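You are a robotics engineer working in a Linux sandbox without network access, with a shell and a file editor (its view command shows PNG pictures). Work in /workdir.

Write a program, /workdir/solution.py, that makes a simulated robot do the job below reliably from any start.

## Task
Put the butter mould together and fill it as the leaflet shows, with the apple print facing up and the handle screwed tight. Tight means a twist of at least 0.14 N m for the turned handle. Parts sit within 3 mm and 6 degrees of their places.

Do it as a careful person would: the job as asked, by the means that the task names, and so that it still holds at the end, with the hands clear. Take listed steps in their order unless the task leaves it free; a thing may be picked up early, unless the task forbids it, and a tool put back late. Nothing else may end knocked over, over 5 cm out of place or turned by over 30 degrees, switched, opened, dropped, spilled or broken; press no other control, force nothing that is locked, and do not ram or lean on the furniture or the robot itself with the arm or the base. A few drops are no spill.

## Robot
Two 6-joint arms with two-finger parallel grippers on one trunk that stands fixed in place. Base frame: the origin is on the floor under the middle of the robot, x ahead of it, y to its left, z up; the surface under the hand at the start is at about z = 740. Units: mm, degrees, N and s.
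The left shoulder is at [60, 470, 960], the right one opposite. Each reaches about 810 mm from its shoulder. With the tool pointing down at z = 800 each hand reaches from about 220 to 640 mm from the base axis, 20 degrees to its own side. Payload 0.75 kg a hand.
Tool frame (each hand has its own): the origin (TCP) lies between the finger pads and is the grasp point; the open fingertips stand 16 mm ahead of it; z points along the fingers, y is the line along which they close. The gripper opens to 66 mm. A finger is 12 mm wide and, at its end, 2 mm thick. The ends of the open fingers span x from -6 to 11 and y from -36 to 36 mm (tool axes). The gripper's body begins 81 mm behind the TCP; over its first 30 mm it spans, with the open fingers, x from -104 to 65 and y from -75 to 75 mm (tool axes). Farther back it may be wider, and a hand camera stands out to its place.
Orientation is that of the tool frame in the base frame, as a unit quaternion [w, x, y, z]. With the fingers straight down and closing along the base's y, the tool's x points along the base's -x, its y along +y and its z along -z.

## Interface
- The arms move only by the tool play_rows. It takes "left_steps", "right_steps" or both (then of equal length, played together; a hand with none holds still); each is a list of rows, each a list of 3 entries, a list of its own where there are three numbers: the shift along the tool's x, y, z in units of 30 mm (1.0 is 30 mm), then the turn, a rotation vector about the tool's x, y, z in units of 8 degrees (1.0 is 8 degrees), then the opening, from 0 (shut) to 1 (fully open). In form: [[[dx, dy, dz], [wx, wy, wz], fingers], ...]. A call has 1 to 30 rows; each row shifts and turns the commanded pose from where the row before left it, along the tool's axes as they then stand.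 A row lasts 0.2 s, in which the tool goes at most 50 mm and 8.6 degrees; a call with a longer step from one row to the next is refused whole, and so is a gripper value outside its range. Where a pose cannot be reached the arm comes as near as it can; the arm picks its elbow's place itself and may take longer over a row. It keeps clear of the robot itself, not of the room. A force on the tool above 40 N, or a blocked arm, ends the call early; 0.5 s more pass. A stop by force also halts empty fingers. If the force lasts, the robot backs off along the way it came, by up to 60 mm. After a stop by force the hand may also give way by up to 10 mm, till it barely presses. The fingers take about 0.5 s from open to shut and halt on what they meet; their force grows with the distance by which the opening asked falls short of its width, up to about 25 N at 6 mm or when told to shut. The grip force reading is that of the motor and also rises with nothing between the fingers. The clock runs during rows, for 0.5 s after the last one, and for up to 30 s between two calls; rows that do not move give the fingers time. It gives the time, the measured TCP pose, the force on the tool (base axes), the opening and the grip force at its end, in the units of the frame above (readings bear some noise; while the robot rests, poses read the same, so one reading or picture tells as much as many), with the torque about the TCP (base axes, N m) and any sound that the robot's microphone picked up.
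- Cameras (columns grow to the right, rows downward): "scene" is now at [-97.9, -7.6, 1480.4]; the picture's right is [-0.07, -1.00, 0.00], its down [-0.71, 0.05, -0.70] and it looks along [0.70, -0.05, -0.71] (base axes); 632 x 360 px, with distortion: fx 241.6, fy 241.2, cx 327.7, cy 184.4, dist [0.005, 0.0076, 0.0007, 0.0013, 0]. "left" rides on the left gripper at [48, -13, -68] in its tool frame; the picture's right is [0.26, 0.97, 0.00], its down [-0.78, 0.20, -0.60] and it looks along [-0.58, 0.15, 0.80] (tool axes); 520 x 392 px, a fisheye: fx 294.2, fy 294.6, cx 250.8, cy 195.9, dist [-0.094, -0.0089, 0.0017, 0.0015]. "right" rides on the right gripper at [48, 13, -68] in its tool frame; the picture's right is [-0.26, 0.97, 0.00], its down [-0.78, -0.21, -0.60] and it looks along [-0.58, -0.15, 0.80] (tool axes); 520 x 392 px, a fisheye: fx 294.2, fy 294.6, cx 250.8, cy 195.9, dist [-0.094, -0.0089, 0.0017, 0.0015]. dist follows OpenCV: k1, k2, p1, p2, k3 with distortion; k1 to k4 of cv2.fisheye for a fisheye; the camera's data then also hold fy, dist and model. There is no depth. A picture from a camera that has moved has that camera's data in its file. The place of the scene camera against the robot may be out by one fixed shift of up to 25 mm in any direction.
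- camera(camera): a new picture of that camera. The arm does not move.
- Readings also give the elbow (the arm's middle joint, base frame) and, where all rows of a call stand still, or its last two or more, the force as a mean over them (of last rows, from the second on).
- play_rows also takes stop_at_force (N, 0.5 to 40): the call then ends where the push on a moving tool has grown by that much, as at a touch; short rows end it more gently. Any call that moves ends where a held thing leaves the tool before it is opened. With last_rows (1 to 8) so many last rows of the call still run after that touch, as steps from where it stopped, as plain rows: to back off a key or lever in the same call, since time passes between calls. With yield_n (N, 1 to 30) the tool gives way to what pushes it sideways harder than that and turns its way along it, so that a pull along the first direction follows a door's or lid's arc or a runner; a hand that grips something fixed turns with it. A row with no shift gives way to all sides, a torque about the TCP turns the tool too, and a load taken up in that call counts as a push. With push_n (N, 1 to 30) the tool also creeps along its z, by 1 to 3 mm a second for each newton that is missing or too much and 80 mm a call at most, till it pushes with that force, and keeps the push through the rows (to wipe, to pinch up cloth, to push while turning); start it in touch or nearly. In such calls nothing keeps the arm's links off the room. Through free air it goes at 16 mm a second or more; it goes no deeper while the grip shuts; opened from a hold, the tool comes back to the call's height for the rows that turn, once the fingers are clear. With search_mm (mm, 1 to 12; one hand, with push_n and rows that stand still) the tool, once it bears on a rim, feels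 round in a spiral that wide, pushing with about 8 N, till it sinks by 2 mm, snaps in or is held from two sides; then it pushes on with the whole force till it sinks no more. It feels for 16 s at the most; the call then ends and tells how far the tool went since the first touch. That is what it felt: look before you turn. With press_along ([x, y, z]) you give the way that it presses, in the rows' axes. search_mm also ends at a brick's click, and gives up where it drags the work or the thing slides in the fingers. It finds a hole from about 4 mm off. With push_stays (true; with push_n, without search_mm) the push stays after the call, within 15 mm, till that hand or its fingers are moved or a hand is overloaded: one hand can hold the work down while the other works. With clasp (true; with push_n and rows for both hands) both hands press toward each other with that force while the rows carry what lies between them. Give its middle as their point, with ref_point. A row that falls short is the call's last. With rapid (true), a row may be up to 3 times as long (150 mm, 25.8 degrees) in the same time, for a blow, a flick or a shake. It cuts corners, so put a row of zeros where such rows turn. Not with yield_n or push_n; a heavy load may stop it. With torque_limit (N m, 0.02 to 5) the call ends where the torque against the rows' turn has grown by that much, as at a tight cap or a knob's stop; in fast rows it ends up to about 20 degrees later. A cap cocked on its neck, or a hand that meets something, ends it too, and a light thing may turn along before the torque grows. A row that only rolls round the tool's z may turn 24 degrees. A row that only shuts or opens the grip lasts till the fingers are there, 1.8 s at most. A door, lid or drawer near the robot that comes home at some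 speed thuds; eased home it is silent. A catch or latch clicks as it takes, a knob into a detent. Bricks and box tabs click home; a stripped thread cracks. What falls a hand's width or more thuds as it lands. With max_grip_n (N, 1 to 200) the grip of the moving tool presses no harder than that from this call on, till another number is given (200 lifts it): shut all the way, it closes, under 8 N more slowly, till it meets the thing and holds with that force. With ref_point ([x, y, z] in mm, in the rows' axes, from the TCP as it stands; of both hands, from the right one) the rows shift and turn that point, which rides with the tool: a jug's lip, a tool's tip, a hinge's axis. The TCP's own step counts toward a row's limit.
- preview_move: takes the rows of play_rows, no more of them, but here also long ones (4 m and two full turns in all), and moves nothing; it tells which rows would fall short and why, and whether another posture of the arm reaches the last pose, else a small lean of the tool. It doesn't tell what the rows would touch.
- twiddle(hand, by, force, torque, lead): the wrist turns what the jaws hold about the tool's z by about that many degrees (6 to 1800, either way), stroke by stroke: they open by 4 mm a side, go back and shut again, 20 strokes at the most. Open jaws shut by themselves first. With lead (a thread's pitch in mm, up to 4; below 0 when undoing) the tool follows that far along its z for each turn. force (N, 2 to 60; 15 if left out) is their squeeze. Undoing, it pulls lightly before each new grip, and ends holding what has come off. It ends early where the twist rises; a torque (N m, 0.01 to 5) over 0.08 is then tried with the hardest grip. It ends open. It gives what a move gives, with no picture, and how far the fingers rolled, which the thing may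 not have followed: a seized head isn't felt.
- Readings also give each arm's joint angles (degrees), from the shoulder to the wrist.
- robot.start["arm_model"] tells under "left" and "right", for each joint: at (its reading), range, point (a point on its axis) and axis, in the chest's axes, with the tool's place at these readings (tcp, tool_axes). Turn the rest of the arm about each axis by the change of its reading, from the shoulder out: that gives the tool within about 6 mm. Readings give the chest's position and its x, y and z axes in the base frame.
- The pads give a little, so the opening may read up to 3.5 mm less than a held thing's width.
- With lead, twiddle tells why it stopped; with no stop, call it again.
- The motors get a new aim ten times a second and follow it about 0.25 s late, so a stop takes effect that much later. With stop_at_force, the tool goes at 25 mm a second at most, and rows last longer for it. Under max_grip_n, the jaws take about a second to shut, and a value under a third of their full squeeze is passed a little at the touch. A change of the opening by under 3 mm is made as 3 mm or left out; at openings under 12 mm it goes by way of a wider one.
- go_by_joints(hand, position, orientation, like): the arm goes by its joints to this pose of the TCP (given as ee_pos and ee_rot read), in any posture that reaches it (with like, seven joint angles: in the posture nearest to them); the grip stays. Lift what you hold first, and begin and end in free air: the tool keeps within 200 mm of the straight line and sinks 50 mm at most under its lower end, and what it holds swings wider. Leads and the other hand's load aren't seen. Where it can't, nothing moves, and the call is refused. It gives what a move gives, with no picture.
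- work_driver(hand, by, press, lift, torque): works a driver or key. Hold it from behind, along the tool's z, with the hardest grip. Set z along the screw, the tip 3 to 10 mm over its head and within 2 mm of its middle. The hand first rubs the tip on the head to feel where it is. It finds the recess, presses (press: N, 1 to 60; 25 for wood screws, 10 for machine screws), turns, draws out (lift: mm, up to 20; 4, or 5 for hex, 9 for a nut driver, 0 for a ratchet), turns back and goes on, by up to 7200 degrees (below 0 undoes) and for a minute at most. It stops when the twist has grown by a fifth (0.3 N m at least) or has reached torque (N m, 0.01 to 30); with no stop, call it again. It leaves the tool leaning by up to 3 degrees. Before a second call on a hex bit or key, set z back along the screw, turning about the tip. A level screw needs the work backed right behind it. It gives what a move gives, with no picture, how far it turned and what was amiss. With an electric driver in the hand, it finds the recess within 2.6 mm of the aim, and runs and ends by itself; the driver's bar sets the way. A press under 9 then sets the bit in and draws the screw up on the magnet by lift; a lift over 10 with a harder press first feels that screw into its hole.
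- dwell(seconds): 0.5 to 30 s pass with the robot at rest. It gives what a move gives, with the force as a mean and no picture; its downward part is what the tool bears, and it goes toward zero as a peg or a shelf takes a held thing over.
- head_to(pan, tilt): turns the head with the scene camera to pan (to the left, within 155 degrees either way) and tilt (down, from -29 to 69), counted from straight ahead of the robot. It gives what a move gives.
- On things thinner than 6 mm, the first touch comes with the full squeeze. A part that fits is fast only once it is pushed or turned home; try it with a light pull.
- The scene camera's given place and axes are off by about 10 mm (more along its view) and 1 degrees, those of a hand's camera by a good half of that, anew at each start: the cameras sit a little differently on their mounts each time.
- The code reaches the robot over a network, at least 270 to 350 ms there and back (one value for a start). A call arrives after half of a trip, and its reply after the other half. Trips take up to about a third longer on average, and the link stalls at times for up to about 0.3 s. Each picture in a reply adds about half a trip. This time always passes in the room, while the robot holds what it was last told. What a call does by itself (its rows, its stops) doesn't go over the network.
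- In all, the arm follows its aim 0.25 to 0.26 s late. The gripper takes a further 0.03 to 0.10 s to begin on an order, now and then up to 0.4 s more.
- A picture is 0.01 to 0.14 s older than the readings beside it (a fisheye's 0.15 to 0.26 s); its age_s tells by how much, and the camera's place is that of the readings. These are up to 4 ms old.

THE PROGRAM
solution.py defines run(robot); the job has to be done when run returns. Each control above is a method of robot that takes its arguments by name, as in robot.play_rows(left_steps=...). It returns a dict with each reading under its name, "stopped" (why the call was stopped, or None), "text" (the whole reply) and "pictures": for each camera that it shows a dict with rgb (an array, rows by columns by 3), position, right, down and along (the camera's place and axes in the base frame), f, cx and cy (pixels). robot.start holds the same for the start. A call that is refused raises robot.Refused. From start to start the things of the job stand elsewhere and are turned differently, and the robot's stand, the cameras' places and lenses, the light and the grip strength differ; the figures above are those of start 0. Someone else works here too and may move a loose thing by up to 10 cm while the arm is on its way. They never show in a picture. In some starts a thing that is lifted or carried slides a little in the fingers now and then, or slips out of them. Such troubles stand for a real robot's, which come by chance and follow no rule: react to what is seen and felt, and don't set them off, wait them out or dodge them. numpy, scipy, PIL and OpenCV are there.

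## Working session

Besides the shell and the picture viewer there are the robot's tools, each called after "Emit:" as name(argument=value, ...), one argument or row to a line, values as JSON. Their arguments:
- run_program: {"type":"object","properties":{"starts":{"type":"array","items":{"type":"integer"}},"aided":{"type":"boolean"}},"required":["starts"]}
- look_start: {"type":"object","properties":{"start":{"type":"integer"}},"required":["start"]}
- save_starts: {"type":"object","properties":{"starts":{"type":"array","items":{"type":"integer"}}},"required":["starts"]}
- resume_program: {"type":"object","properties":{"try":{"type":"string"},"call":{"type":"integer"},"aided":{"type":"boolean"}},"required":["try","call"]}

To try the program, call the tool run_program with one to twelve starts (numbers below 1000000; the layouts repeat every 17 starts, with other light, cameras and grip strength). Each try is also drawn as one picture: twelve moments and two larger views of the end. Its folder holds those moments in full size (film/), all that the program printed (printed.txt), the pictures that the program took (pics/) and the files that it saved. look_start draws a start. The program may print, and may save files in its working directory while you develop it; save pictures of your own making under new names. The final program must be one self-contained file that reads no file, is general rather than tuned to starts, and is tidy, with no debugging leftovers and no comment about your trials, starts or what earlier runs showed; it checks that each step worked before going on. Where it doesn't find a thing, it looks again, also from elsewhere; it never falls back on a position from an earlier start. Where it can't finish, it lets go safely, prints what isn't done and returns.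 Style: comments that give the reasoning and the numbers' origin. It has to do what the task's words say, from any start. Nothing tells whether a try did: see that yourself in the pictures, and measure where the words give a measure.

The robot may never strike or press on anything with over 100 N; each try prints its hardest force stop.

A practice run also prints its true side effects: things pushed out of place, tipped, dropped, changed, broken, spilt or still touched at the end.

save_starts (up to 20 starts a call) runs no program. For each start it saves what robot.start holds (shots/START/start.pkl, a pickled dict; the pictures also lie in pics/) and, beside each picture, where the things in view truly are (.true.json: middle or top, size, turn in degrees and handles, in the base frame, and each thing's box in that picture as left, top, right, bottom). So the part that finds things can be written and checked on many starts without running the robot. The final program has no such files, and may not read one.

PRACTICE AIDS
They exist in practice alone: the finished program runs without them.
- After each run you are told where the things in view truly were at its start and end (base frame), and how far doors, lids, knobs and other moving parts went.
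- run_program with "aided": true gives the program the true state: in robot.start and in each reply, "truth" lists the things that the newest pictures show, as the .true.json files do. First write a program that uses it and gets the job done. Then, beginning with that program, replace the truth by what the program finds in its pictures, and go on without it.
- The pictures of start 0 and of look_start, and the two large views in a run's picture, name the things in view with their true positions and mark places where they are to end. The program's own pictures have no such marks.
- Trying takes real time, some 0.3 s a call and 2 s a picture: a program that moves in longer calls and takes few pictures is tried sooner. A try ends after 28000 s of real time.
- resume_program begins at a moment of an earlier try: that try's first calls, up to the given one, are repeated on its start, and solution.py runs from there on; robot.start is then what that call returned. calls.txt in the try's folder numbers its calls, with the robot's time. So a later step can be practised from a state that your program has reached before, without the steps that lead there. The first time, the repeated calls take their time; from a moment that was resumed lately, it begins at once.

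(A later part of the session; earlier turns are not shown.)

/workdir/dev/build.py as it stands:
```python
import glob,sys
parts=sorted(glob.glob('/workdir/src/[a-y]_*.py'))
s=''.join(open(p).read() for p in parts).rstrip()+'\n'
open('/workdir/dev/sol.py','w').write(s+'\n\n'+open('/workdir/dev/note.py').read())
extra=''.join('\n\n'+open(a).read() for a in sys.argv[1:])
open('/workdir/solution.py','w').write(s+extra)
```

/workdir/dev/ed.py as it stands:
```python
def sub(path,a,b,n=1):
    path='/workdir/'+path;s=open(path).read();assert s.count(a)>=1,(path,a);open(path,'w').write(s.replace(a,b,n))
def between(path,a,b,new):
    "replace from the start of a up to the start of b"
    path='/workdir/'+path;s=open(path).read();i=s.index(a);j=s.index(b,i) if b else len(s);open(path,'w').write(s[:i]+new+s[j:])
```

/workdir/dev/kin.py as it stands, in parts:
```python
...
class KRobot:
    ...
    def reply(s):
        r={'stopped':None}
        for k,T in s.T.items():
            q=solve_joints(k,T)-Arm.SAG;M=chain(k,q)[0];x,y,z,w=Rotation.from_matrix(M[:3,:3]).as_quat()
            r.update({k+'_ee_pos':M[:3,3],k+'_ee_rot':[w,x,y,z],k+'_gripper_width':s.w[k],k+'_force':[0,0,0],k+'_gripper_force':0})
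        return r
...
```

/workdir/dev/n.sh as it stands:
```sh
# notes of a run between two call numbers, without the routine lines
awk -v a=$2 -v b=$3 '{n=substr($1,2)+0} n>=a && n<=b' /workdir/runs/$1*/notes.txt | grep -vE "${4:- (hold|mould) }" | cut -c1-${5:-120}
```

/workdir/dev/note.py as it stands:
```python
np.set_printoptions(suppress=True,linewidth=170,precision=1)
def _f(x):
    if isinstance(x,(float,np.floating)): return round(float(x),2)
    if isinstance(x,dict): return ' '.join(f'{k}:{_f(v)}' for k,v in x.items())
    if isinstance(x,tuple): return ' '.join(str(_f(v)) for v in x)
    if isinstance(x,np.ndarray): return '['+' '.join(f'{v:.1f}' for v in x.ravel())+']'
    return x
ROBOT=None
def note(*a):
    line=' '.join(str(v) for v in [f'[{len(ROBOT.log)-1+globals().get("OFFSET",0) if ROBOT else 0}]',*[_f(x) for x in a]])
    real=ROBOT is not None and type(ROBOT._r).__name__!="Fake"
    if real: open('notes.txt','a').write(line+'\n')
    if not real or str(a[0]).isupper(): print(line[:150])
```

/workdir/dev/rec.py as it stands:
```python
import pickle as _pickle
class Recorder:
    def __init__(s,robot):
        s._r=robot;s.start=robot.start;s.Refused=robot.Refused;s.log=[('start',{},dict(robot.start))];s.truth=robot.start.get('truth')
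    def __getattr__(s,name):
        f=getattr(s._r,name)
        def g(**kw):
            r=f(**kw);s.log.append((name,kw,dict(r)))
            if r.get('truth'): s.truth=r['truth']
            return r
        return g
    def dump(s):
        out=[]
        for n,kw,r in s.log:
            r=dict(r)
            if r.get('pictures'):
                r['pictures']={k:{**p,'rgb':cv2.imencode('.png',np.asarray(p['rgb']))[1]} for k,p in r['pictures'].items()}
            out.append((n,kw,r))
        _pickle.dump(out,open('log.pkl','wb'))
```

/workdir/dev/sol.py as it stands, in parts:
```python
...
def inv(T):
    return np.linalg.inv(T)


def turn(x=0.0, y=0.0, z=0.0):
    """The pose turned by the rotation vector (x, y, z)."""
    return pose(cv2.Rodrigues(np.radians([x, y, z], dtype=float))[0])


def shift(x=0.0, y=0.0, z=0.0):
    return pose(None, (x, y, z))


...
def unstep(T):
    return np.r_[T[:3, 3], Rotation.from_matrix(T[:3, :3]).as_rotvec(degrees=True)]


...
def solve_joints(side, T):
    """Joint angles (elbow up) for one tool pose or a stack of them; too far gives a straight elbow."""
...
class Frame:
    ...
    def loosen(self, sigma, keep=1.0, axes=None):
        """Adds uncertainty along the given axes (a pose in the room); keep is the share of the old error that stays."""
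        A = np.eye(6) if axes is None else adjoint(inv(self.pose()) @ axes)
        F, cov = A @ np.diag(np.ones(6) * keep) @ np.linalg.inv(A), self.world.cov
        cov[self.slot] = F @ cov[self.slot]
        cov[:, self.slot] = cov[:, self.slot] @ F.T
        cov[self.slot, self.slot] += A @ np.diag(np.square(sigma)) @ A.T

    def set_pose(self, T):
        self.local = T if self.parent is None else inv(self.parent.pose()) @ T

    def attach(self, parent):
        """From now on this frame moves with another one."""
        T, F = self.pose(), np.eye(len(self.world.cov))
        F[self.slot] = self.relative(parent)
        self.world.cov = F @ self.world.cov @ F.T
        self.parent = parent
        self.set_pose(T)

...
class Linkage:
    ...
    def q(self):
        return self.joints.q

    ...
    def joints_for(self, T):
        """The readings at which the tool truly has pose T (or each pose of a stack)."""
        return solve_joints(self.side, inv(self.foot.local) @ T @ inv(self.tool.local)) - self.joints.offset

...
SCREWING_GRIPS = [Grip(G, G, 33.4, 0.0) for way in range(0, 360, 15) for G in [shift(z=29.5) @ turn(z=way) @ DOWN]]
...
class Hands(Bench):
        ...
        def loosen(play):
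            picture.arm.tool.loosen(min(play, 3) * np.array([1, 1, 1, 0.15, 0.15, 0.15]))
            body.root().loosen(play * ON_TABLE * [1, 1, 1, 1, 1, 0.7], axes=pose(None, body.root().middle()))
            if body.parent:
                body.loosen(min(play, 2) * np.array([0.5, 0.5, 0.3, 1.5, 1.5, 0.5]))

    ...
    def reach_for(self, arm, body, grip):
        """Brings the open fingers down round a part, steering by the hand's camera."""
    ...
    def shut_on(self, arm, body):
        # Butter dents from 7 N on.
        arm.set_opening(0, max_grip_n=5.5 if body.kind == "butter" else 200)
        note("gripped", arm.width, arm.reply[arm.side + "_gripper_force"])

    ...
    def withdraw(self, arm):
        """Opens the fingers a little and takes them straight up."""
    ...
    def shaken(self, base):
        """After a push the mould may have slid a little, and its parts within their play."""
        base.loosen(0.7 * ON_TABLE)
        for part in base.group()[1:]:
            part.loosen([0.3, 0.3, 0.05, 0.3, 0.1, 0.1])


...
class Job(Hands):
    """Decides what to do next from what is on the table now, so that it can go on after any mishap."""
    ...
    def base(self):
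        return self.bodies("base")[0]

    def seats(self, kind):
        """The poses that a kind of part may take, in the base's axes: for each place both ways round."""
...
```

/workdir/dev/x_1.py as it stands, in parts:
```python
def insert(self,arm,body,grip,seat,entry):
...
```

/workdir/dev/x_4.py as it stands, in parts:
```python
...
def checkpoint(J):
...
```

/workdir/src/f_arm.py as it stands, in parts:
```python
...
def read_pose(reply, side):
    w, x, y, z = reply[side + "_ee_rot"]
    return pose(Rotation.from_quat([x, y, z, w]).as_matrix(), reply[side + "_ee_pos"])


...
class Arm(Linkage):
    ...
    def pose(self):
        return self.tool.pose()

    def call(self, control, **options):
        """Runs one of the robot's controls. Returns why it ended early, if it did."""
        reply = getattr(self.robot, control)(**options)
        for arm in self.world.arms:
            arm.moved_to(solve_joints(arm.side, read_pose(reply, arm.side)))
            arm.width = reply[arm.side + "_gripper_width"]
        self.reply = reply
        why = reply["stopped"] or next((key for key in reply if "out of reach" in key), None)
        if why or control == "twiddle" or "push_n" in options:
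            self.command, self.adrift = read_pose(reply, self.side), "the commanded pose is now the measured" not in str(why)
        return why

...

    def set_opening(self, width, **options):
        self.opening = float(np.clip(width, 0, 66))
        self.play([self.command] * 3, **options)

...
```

```bash
cd /workdir && sh dev/n.sh 027_start14 0 999 ' (mould) ' 130; ls runs/027*
```

```text
[434] plan handle 0.02 right [0.0 0.0 29.5 127.3 127.3 -0.0] 0
[436] confirm handle 0.9 [-1.0 -0.8 1.2 0.0 0.0 -0.2]
[439] confirm handle 0.9 [0.1 0.2 0.3 -0.0 0.0 0.0]
[441] at grip [-0.0 1.9 -0.8 -0.1 0.1 -0.1]
[442] gripped 32.5 28.1
[444] hold 0.83 [-0.3 0.0 0.2 -0.1 -0.1 -0.0]
[447] hold 0.87 [-0.5 0.0 0.5 -0.0 0.1 -0.0]
[447] wait [-7.1 -0.2 47.2 0.0 2.4 -1.0]
[451] hold 0.89 [-0.5 0.0 0.5 -0.0 0.0 0.0]
[451] hover [-0.3 0.1 26.1 0.3 0.1 -0.0]
[454] hold 0.88 [-0.5 0.0 0.5 -0.0 0.0 0.0]
[454] hover [-0.5 -1.0 20.6 0.0 0.2 0.0]
[455] down 11 [-0.2 0.7 10.4 0.1 0.0 -0.2] [2.9 5.0 0.5]
[456] down 4 [-0.8 -0.7 5.3 -0.4 0.0 -0.2] [5.4 9.2 2.6]
[457] hold 0.91 [-0.6 0.1 0.7 0.1 -0.4 0.0]
[457] end [-0.0 0.0 5.3 -0.1 -0.1 -0.2]
[464] END 
calls.txt
ck434.pkl
ck457.pkl
film
film.png
log.pkl
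notes.txt
pics
printed.txt
solution.py
```

```bash
cd /workdir && python - <<'E'
import sys;sys.path.insert(0,'dev')
from ed import *
F='src/f_arm.py'
sub(F,'    def set_opening(','''    def roll(self, angle, pace, **options):
        """Turns the hand about its own axis, so many degrees a row. Returns why it ended early, if it did."""
        rows = int(abs(angle) / pace) + 1
        for n in [30] * (rows // 30) + [rows % 30] * (rows % 30 > 0):
            self.command = self.command @ turn(z=angle * n / rows)
            why = self.call("play_rows", **{self.side + "_steps": [[[0, 0, 0], [0, 0, angle / rows / 8], self.opening / 66]] * n}, **options)
            if why:
                return why

    def twist(self):
        """The torque with which the held thing resists a roll (N m)."""
        return -np.dot(self.reply[self.side + "_wrist_torque"], read_pose(self.reply, self.side)[:3, 2])

    def set_opening(''')
sub(F,'if why or control == "twiddle" or "push_n" in options:','if why or "push_n" in options:')
E
cat > dev/x_6.py <<'E'
RESUME='/workdir/runs/027_start14/ck457.pkl'
def tr(robot,c='scene'):
    r=robot.camera(camera=c)
    print([(t['name'][:8],t['centre'],t['yaw'],t['foot_top_z']) for t in r.get('truth') or [] if t['name'] in('turned handle','pressing board','mould base')])
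def advance(self):
    arm=[a for a in self.arms if a.held][0];body=arm.held
    body.attach(self.base);body.set_pose(self.base.pose()@self.seats('handle')[0]@shift(z=4.5));body.loosen([1,1,1.5,1,1,1],0)
    self.withdraw(arm)
    for k in range(5):
        grip=min(SCREWING_GRIPS,key=lambda g:abs(arm.joints_for(body.pose()@g.before)[5]+152))
        self.reach_for(arm,body,grip);self.shut_on(arm,body)
        print('gripped',arm.width,arm.q[5].round(),'twist %.3f'%arm.twist(),'seen',unstep(inv(self.base.pose()@self.seats('handle')[0])@body.pose()));tr(self.robot,arm.side)
        why=None
        while not why and arm.q[5]<130:
            why=arm.roll(min(100,158-arm.q[5]),8,torque_limit=0.08);print('  q6 %.1f twist %.3f'%(arm.q[5],arm.twist()),arm.reply[arm.side+'_force'],why)
        tr(self.robot,arm.side)
        if why:
            checkpoint(self)
            for i in range(14):
                arm.roll(2,1);print('  q6 %.1f cmd %.1f twist %.3f'%(arm.q[5],solve_joints(arm.side,arm.command)[5],arm.twist()),[arm.reply[k] for k in arm.reply if 'sound' in k or 'heard' in k])
                if arm.twist()>0.3: break
            tr(self.robot,arm.side)
        self.withdraw(arm);self.shaken(self.base)
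        if why: break
    tr(self.robot,arm.side)
    raise SystemExit
Job.advance=advance
E
python dev/build.py dev/rec.py dev/note.py dev/x_4.py dev/x_6.py
```

```text
(no output)
```

Emit:
resume_program(
  try="027_start14",
  call=457,
  aided=true,
)

```text
start 14: the program ran to its end; ended at 1621 s after 65 calls; force stops 0; side effects: none; picture: runs/028_start14/film.png
truly, at the start (base frame, mm): mould base middle [517.0, 34.0, 756.0], turned 164.0 degrees; apple print board middle [457.0, 332.0, 746.0], turned -63.0 degrees; grooved side middle [585.0, 245.0, 786.0], turned -70.0 degrees; end board middle [632.0, -192.0, 781.0], turned -32.0 degrees; mould clamp middle [582.0, -338.0, 759.0], turned 70.0 degrees; grooved side middle [637.0, 264.0, 786.0], turned 110.0 degrees; end board middle [676.0, -220.0, 781.0], turned -32.0 degrees; mould clamp middle [303.0, -179.0, 759.0], turned -168.0 degrees; butter block middle [470.0, -190.0, 769.0], turned -164.0 degrees; pressing board middle [289.0, 317.0, 755.0], turned -140.0 degrees; turned handle middle [419.0, -416.0, 757.0], turned -166.0 degrees; butter slate middle [466.0, -151.0, 743.0], turned -107.0 degrees; short rack middle [654.0, -206.0, 750.0], turned -122.0 degrees
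truly, at the end (base frame, mm): mould base middle [317.0, 7.0, 756.0], turned 164.0 degrees; grooved side middle [307.0, -26.0, 792.0], turned -16.0 degrees; end board middle [263.0, 24.0, 797.0], turned -16.0 degrees; mould clamp middle [247.0, 29.0, 824.0], turned -16.0 degrees; grooved side middle [327.0, 43.0, 792.0], turned 164.0 degrees; end board middle [372.0, -8.0, 797.0], turned -16.0 degrees; mould clamp middle [388.0, -11.0, 824.0], turned -16.0 degrees; pressing board middle [317.0, 9.0, 835.0], turned -18.0 degrees; turned handle middle [317.0, 9.0, 857.0], turned 168.0 degrees; butter slate middle [466.0, -151.0, 743.0], turned -107.0 degrees; long rack middle [606.0, 254.0, 750.0], turned -71.0 degrees
None
  q6 51.3 twist 0.080 [-0.6, -1.4, 0.8] None
  q6 151.4 twist -0.010 [-2.5, -2.4, -2.5] None
[('mould ba', [317.0, 7.0, 756.0], 164.0, [740.0, 773.0]), ('pressing', [318.0, 7.0, 837.0], -18.0, [821.0, 852.0]), ('turned h', [318.0, 7.0, 861.0], -136.0, [840.0, 883.0])]
gripped 31.4 -148.0 twist 0.059 seen [-0.6  0.2  4.9  0.4 -0.8 -0. ]
[('mould ba', [317.0, 7.0, 756.0], 164.0, [740.0, 773.0]), ('pressing', [317.0, 8.0, 837.0], -18.0, [822.0, 852.0]), ('turned h', [318.0, 8.0, 862.0], -135.0, [841.0, 883.0])]
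  q6 -48.5 twist 0.014 [-1.8, -5.5, -4.0] None
  q6 51.4 twist 0.015 [1.3, 0.9, -1.8] None
  q6 151.2 twist 0.052 [0.3, -1.2, -1.1] None
[('mould ba', [317.0, 7.0, 756.0], 164.0, [740.0, 773.0]), ('pressing', [317.0, 8.0, 840.0], -18.0, [824.0, 855.0]), ('turned h', [317.0, 8.0, 863.0], -75.0, [842.0, 885.0])]
gripped 31.4 -150.0 twist 0.010 seen [ 0.4  0.   4.6  0.4 -0.8  1.4]
[('mould ba', [317.0, 7.0, 756.0], 164.0, [740.0, 773.0]), ('pressing', [317.0, 8.0, 837.0], -17.0, [822.0, 853.0]), ('turned h', [317.0, 8.0, 861.0], -73.0, [840.0, 882.0])]
  q6 -50.0 twist 0.010 [3.0, 4.0, 0.3] None
  q6 49.7 twist 0.081 [-4.5, -6.7, -0.1] None
  q6 149.7 twist 0.026 [1.9, 2.4, 0.9] None
[('mould ba', [317.0, 7.0, 756.0], 164.0, [740.0, 773.0]), ('pressing', [317.0, 9.0, 839.0], -18.0, [823.0, 855.0]), ('turned h', [317.0, 8.0, 862.0], -13.0, [840.0, 883.0])]
gripped 32.5 -149.0 twist -0.011 seen [ 0.8 -0.8  4.3  0.5 -0.8  1.1]
[('mould ba', [317.0, 7.0, 756.0], 164.0, [740.0, 773.0]), ('pressing', [316.0, 9.0, 835.0], -17.0, [820.0, 850.0]), ('turned h', [316.0, 9.0, 858.0], -12.0, [837.0, 879.0])]
  q6 -49.8 twist -0.007 [-0.2, 0.0, 0.0] None
  q6 25.2 twist -0.025 [-4.6, -9.3, 0.2] stopped in row 11 (right hand): the torque grew by the amount asked; the commanded pose is now the measured one
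[('mould ba', [317.0, 7.0, 756.0], 164.0, [740.0, 773.0]), ('pressing', [317.0, 9.0, 836.0], -16.0, [820.0, 853.0]), ('turned h', [318.0, 9.0, 858.0], 173.0, [837.0, 880.0])]
  q6 26.6 cmd 27.2 twist 0.048 []
  q6 27.8 cmd 29.2 twist 0.199 []
  q6 29.4 cmd 31.2 twist 0.272 []
  q6 31.4 cmd 33.2 twist 0.301 []
[('mould ba', [317.0, 7.0, 756.0], 164.0, [740.0, 773.0]), ('pressing', [317.0, 9.0, 835.0], -18.0, [820.0, 850.0]), ('turned h', [317.0, 9.0, 857.0], 167.0, [836.0, 878.0])]
[('mould ba', [317.0, 7.0, 756.0], 164.0, [740.0, 773.0]), ('pressing', [317.0, 9.0, 835.0], -18.0, [820.0, 850.0]), ('turned h', [317.0, 9.0, 857.0], 168.0, [836.0, 878.0])]
[522] END
```

```bash
cd /workdir && cat runs/028*/printed.txt | cut -c1-230 | head -40
```

```text
gripped 31.9 -148.0 twist 0.007 seen [-0.6 -0.1  5.1  0.4 -0.6 -0. ]
[('mould ba', [317.0, 7.0, 756.0], 164.0, [740.0, 773.0]), ('pressing', [318.0, 8.0, 835.0], -16.0, [820.0, 850.0]), ('turned h', [318.0, 8.0, 861.0], 164.0, [840.0, 882.0])]
  q6 -48.9 twist 0.101 [4.7, 9.5, 0.4] None
  q6 51.3 twist 0.080 [-0.6, -1.4, 0.8] None
  q6 151.4 twist -0.010 [-2.5, -2.4, -2.5] None
[('mould ba', [317.0, 7.0, 756.0], 164.0, [740.0, 773.0]), ('pressing', [318.0, 7.0, 837.0], -18.0, [821.0, 852.0]), ('turned h', [318.0, 7.0, 861.0], -136.0, [840.0, 883.0])]
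gripped 31.4 -148.0 twist 0.059 seen [-0.6  0.2  4.9  0.4 -0.8 -0. ]
[('mould ba', [317.0, 7.0, 756.0], 164.0, [740.0, 773.0]), ('pressing', [317.0, 8.0, 837.0], -18.0, [822.0, 852.0]), ('turned h', [318.0, 8.0, 862.0], -135.0, [841.0, 883.0])]
  q6 -48.5 twist 0.014 [-1.8, -5.5, -4.0] None
  q6 51.4 twist 0.015 [1.3, 0.9, -1.8] None
  q6 151.2 twist 0.052 [0.3, -1.2, -1.1] None
[('mould ba', [317.0, 7.0, 756.0], 164.0, [740.0, 773.0]), ('pressing', [317.0, 8.0, 840.0], -18.0, [824.0, 855.0]), ('turned h', [317.0, 8.0, 863.0], -75.0, [842.0, 885.0])]
gripped 31.4 -150.0 twist 0.010 seen [ 0.4  0.   4.6  0.4 -0.8  1.4]
[('mould ba', [317.0, 7.0, 756.0], 164.0, [740.0, 773.0]), ('pressing', [317.0, 8.0, 837.0], -17.0, [822.0, 853.0]), ('turned h', [317.0, 8.0, 861.0], -73.0, [840.0, 882.0])]
  q6 -50.0 twist 0.010 [3.0, 4.0, 0.3] None
  q6 49.7 twist 0.081 [-4.5, -6.7, -0.1] None
  q6 149.7 twist 0.026 [1.9, 2.4, 0.9] None
[('mould ba', [317.0, 7.0, 756.0], 164.0, [740.0, 773.0]), ('pressing', [317.0, 9.0, 839.0], -18.0, [823.0, 855.0]), ('turned h', [317.0, 8.0, 862.0], -13.0, [840.0, 883.0])]
gripped 32.5 -149.0 twist -0.011 seen [ 0.8 -0.8  4.3  0.5 -0.8  1.1]
[('mould ba', [317.0, 7.0, 756.0], 164.0, [740.0, 773.0]), ('pressing', [316.0, 9.0, 835.0], -17.0, [820.0, 850.0]), ('turned h', [316.0, 9.0, 858.0], -12.0, [837.0, 879.0])]
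  q6 -49.8 twist -0.007 [-0.2, 0.0, 0.0] None
  q6 25.2 twist -0.025 [-4.6, -9.3, 0.2] stopped in row 11 (right hand): the torque grew by the amount asked; the commanded pose is now the measured one
[('mould ba', [317.0, 7.0, 756.0], 164.0, [740.0, 773.0]), ('pressing', [317.0, 9.0, 836.0], -16.0, [820.0, 853.0]), ('turned h', [318.0, 9.0, 858.0], 173.0, [837.0, 880.0])]
  q6 26.6 cmd 27.2 twist 0.048 []
  q6 27.8 cmd 29.2 twist 0.199 []
  q6 29.4 cmd 31.2 twist 0.272 []
  q6 31.4 cmd 33.2 twist 0.301 []
[('mould ba', [317.0, 7.0, 756.0], 164.0, [740.0, 773.0]), ('pressing', [317.0, 9.0, 835.0], -18.0, [820.0, 850.0]), ('turned h', [317.0, 9.0, 857.0], 167.0, [836.0, 878.0])]
[('mould ba', [317.0, 7.0, 756.0], 164.0, [740.0, 773.0]), ('pressing', [317.0, 9.0, 835.0], -18.0, [820.0, 850.0]), ('turned h', [317.0, 9.0, 857.0], 168.0, [836.0, 878.0])]
[522] END 
```

```bash
cd /workdir && ls runs/028*/*.pkl && cat > dev/x_6.py <<'E'
import glob
RESUME=[f for f in glob.glob('/workdir/runs/028_start14/ck*.pkl') if '457' not in f][0]
def tr(robot,c='scene'):
    r=robot.camera(camera=c)
    return [(t['name'][:4],t['yaw']) for t in r.get('truth') or [] if t['name'] in('turned handle','pressing board','mould base')]
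def advance(self):
    arm=[a for a in self.arms if not a.parked][0]
    for i in range(12):
        arm.roll(2 if i<8 else 6,1);print('q6 %.1f cmd %.1f twist %.3f'%(arm.q[5],solve_joints(arm.side,arm.command)[5],arm.twist()),[l for l in arm.reply['text'].split('\n') if not l.startswith(('left','right','chest','head','clock'))],tr(self.robot,arm.side))
    raise SystemExit
Job.advance=advance
E
python dev/build.py dev/rec.py dev/note.py dev/x_4.py dev/x_6.py
```

```text
runs/028_start14/ck457.pkl
runs/028_start14/ck514.pkl
runs/028_start14/log.pkl
```

Emit:
resume_program(
  try="028_start14",
  call=514,
  aided=true,
)

```text
start 14: the program ran to its end; ended at 1633 s after 24 calls; force stops 0; side effects: butter handle is still touched; picture: runs/029_start14/film.png
truly, at the start (base frame, mm): mould base middle [517.0, 34.0, 756.0], turned 164.0 degrees; apple print board middle [457.0, 332.0, 746.0], turned -63.0 degrees; grooved side middle [585.0, 245.0, 786.0], turned -70.0 degrees; end board middle [632.0, -192.0, 781.0], turned -32.0 degrees; mould clamp middle [582.0, -338.0, 759.0], turned 70.0 degrees; grooved side middle [637.0, 264.0, 786.0], turned 110.0 degrees; end board middle [676.0, -220.0, 781.0], turned -32.0 degrees; mould clamp middle [303.0, -179.0, 759.0], turned -168.0 degrees; butter block middle [470.0, -190.0, 769.0], turned -164.0 degrees; pressing board middle [289.0, 317.0, 755.0], turned -140.0 degrees; turned handle middle [419.0, -416.0, 757.0], turned -166.0 degrees; butter slate middle [466.0, -151.0, 743.0], turned -107.0 degrees; short rack middle [654.0, -206.0, 750.0], turned -122.0 degrees
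truly, at the end (base frame, mm): mould base middle [317.0, 7.0, 756.0], turned 164.0 degrees; apple print board middle [317.0, 8.0, 770.0], turned -16.0 degrees; grooved side middle [307.0, -27.0, 792.0], turned -16.0 degrees; end board middle [262.0, 24.0, 797.0], turned -17.0 degrees; mould clamp middle [247.0, 29.0, 824.0], turned -16.0 degrees; grooved side middle [327.0, 42.0, 792.0], turned 164.0 degrees; end board middle [372.0, -8.0, 797.0], turned -16.0 degrees; mould clamp middle [388.0, -12.0, 824.0], turned -16.0 degrees; pressing board middle [317.0, 9.0, 835.0], turned -18.0 degrees; turned handle middle [317.0, 9.0, 857.0], turned 161.0 degrees; butter slate middle [466.0, -151.0, 743.0], turned -107.0 degrees; long rack middle [606.0, 254.0, 750.0], turned -71.0 degrees; short rack middle [651.0, -205.0, 750.0], turned -122.0 degrees
q6 26.6 cmd 27.2 twist 0.061 [] [('moul', 164.0), ('pres', -17.0), ('turn', 172.0)]
q6 27.9 cmd 29.2 twist 0.180 [] [('moul', 164.0), ('pres', -18.0), ('turn', 171.0)]
q6 29.3 cmd 31.2 twist 0.261 [] [('moul', 164.0), ('pres', -18.0), ('turn', 169.0)]
q6 31.2 cmd 33.2 twist 0.299 [] [('moul', 164.0), ('pres', -18.0), ('turn', 168.0)]
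q6 33.1 cmd 35.2 twist 0.309 [] [('moul', 164.0), ('pres', -18.0), ('turn', 166.0)]
q6 35.0 cmd 37.2 twist 0.326 [] [('moul', 164.0), ('pres', -18.0), ('turn', 164.0)]
q6 37.5 cmd 39.2 twist 0.339 [] [('moul', 164.0), ('pres', -18.0), ('turn', 162.0)]
q6 38.8 cmd 41.2 twist 0.356 [] [('moul', 164.0), ('pres', -18.0), ('turn', 161.0)]
q6 44.7 cmd 47.2 twist 0.354 [] [('moul', 164.0), ('pres', -18.0), ('turn', 161.0)]
q6 49.5 cmd 53.2 twist 0.573 [] [('moul', 164.0), ('pres', -19.0), ('turn', 161.0)]
q6 56.3 cmd 59.2 twist 0.498 [] [('moul', 164.0), ('pres', -19.0), ('turn', 161.0)]
q6 63.0 cmd 65.2 twist 0.374 [] [('moul', 164.0), ('pres', -18.0), ('turn', 161.0)]
[538] END
```

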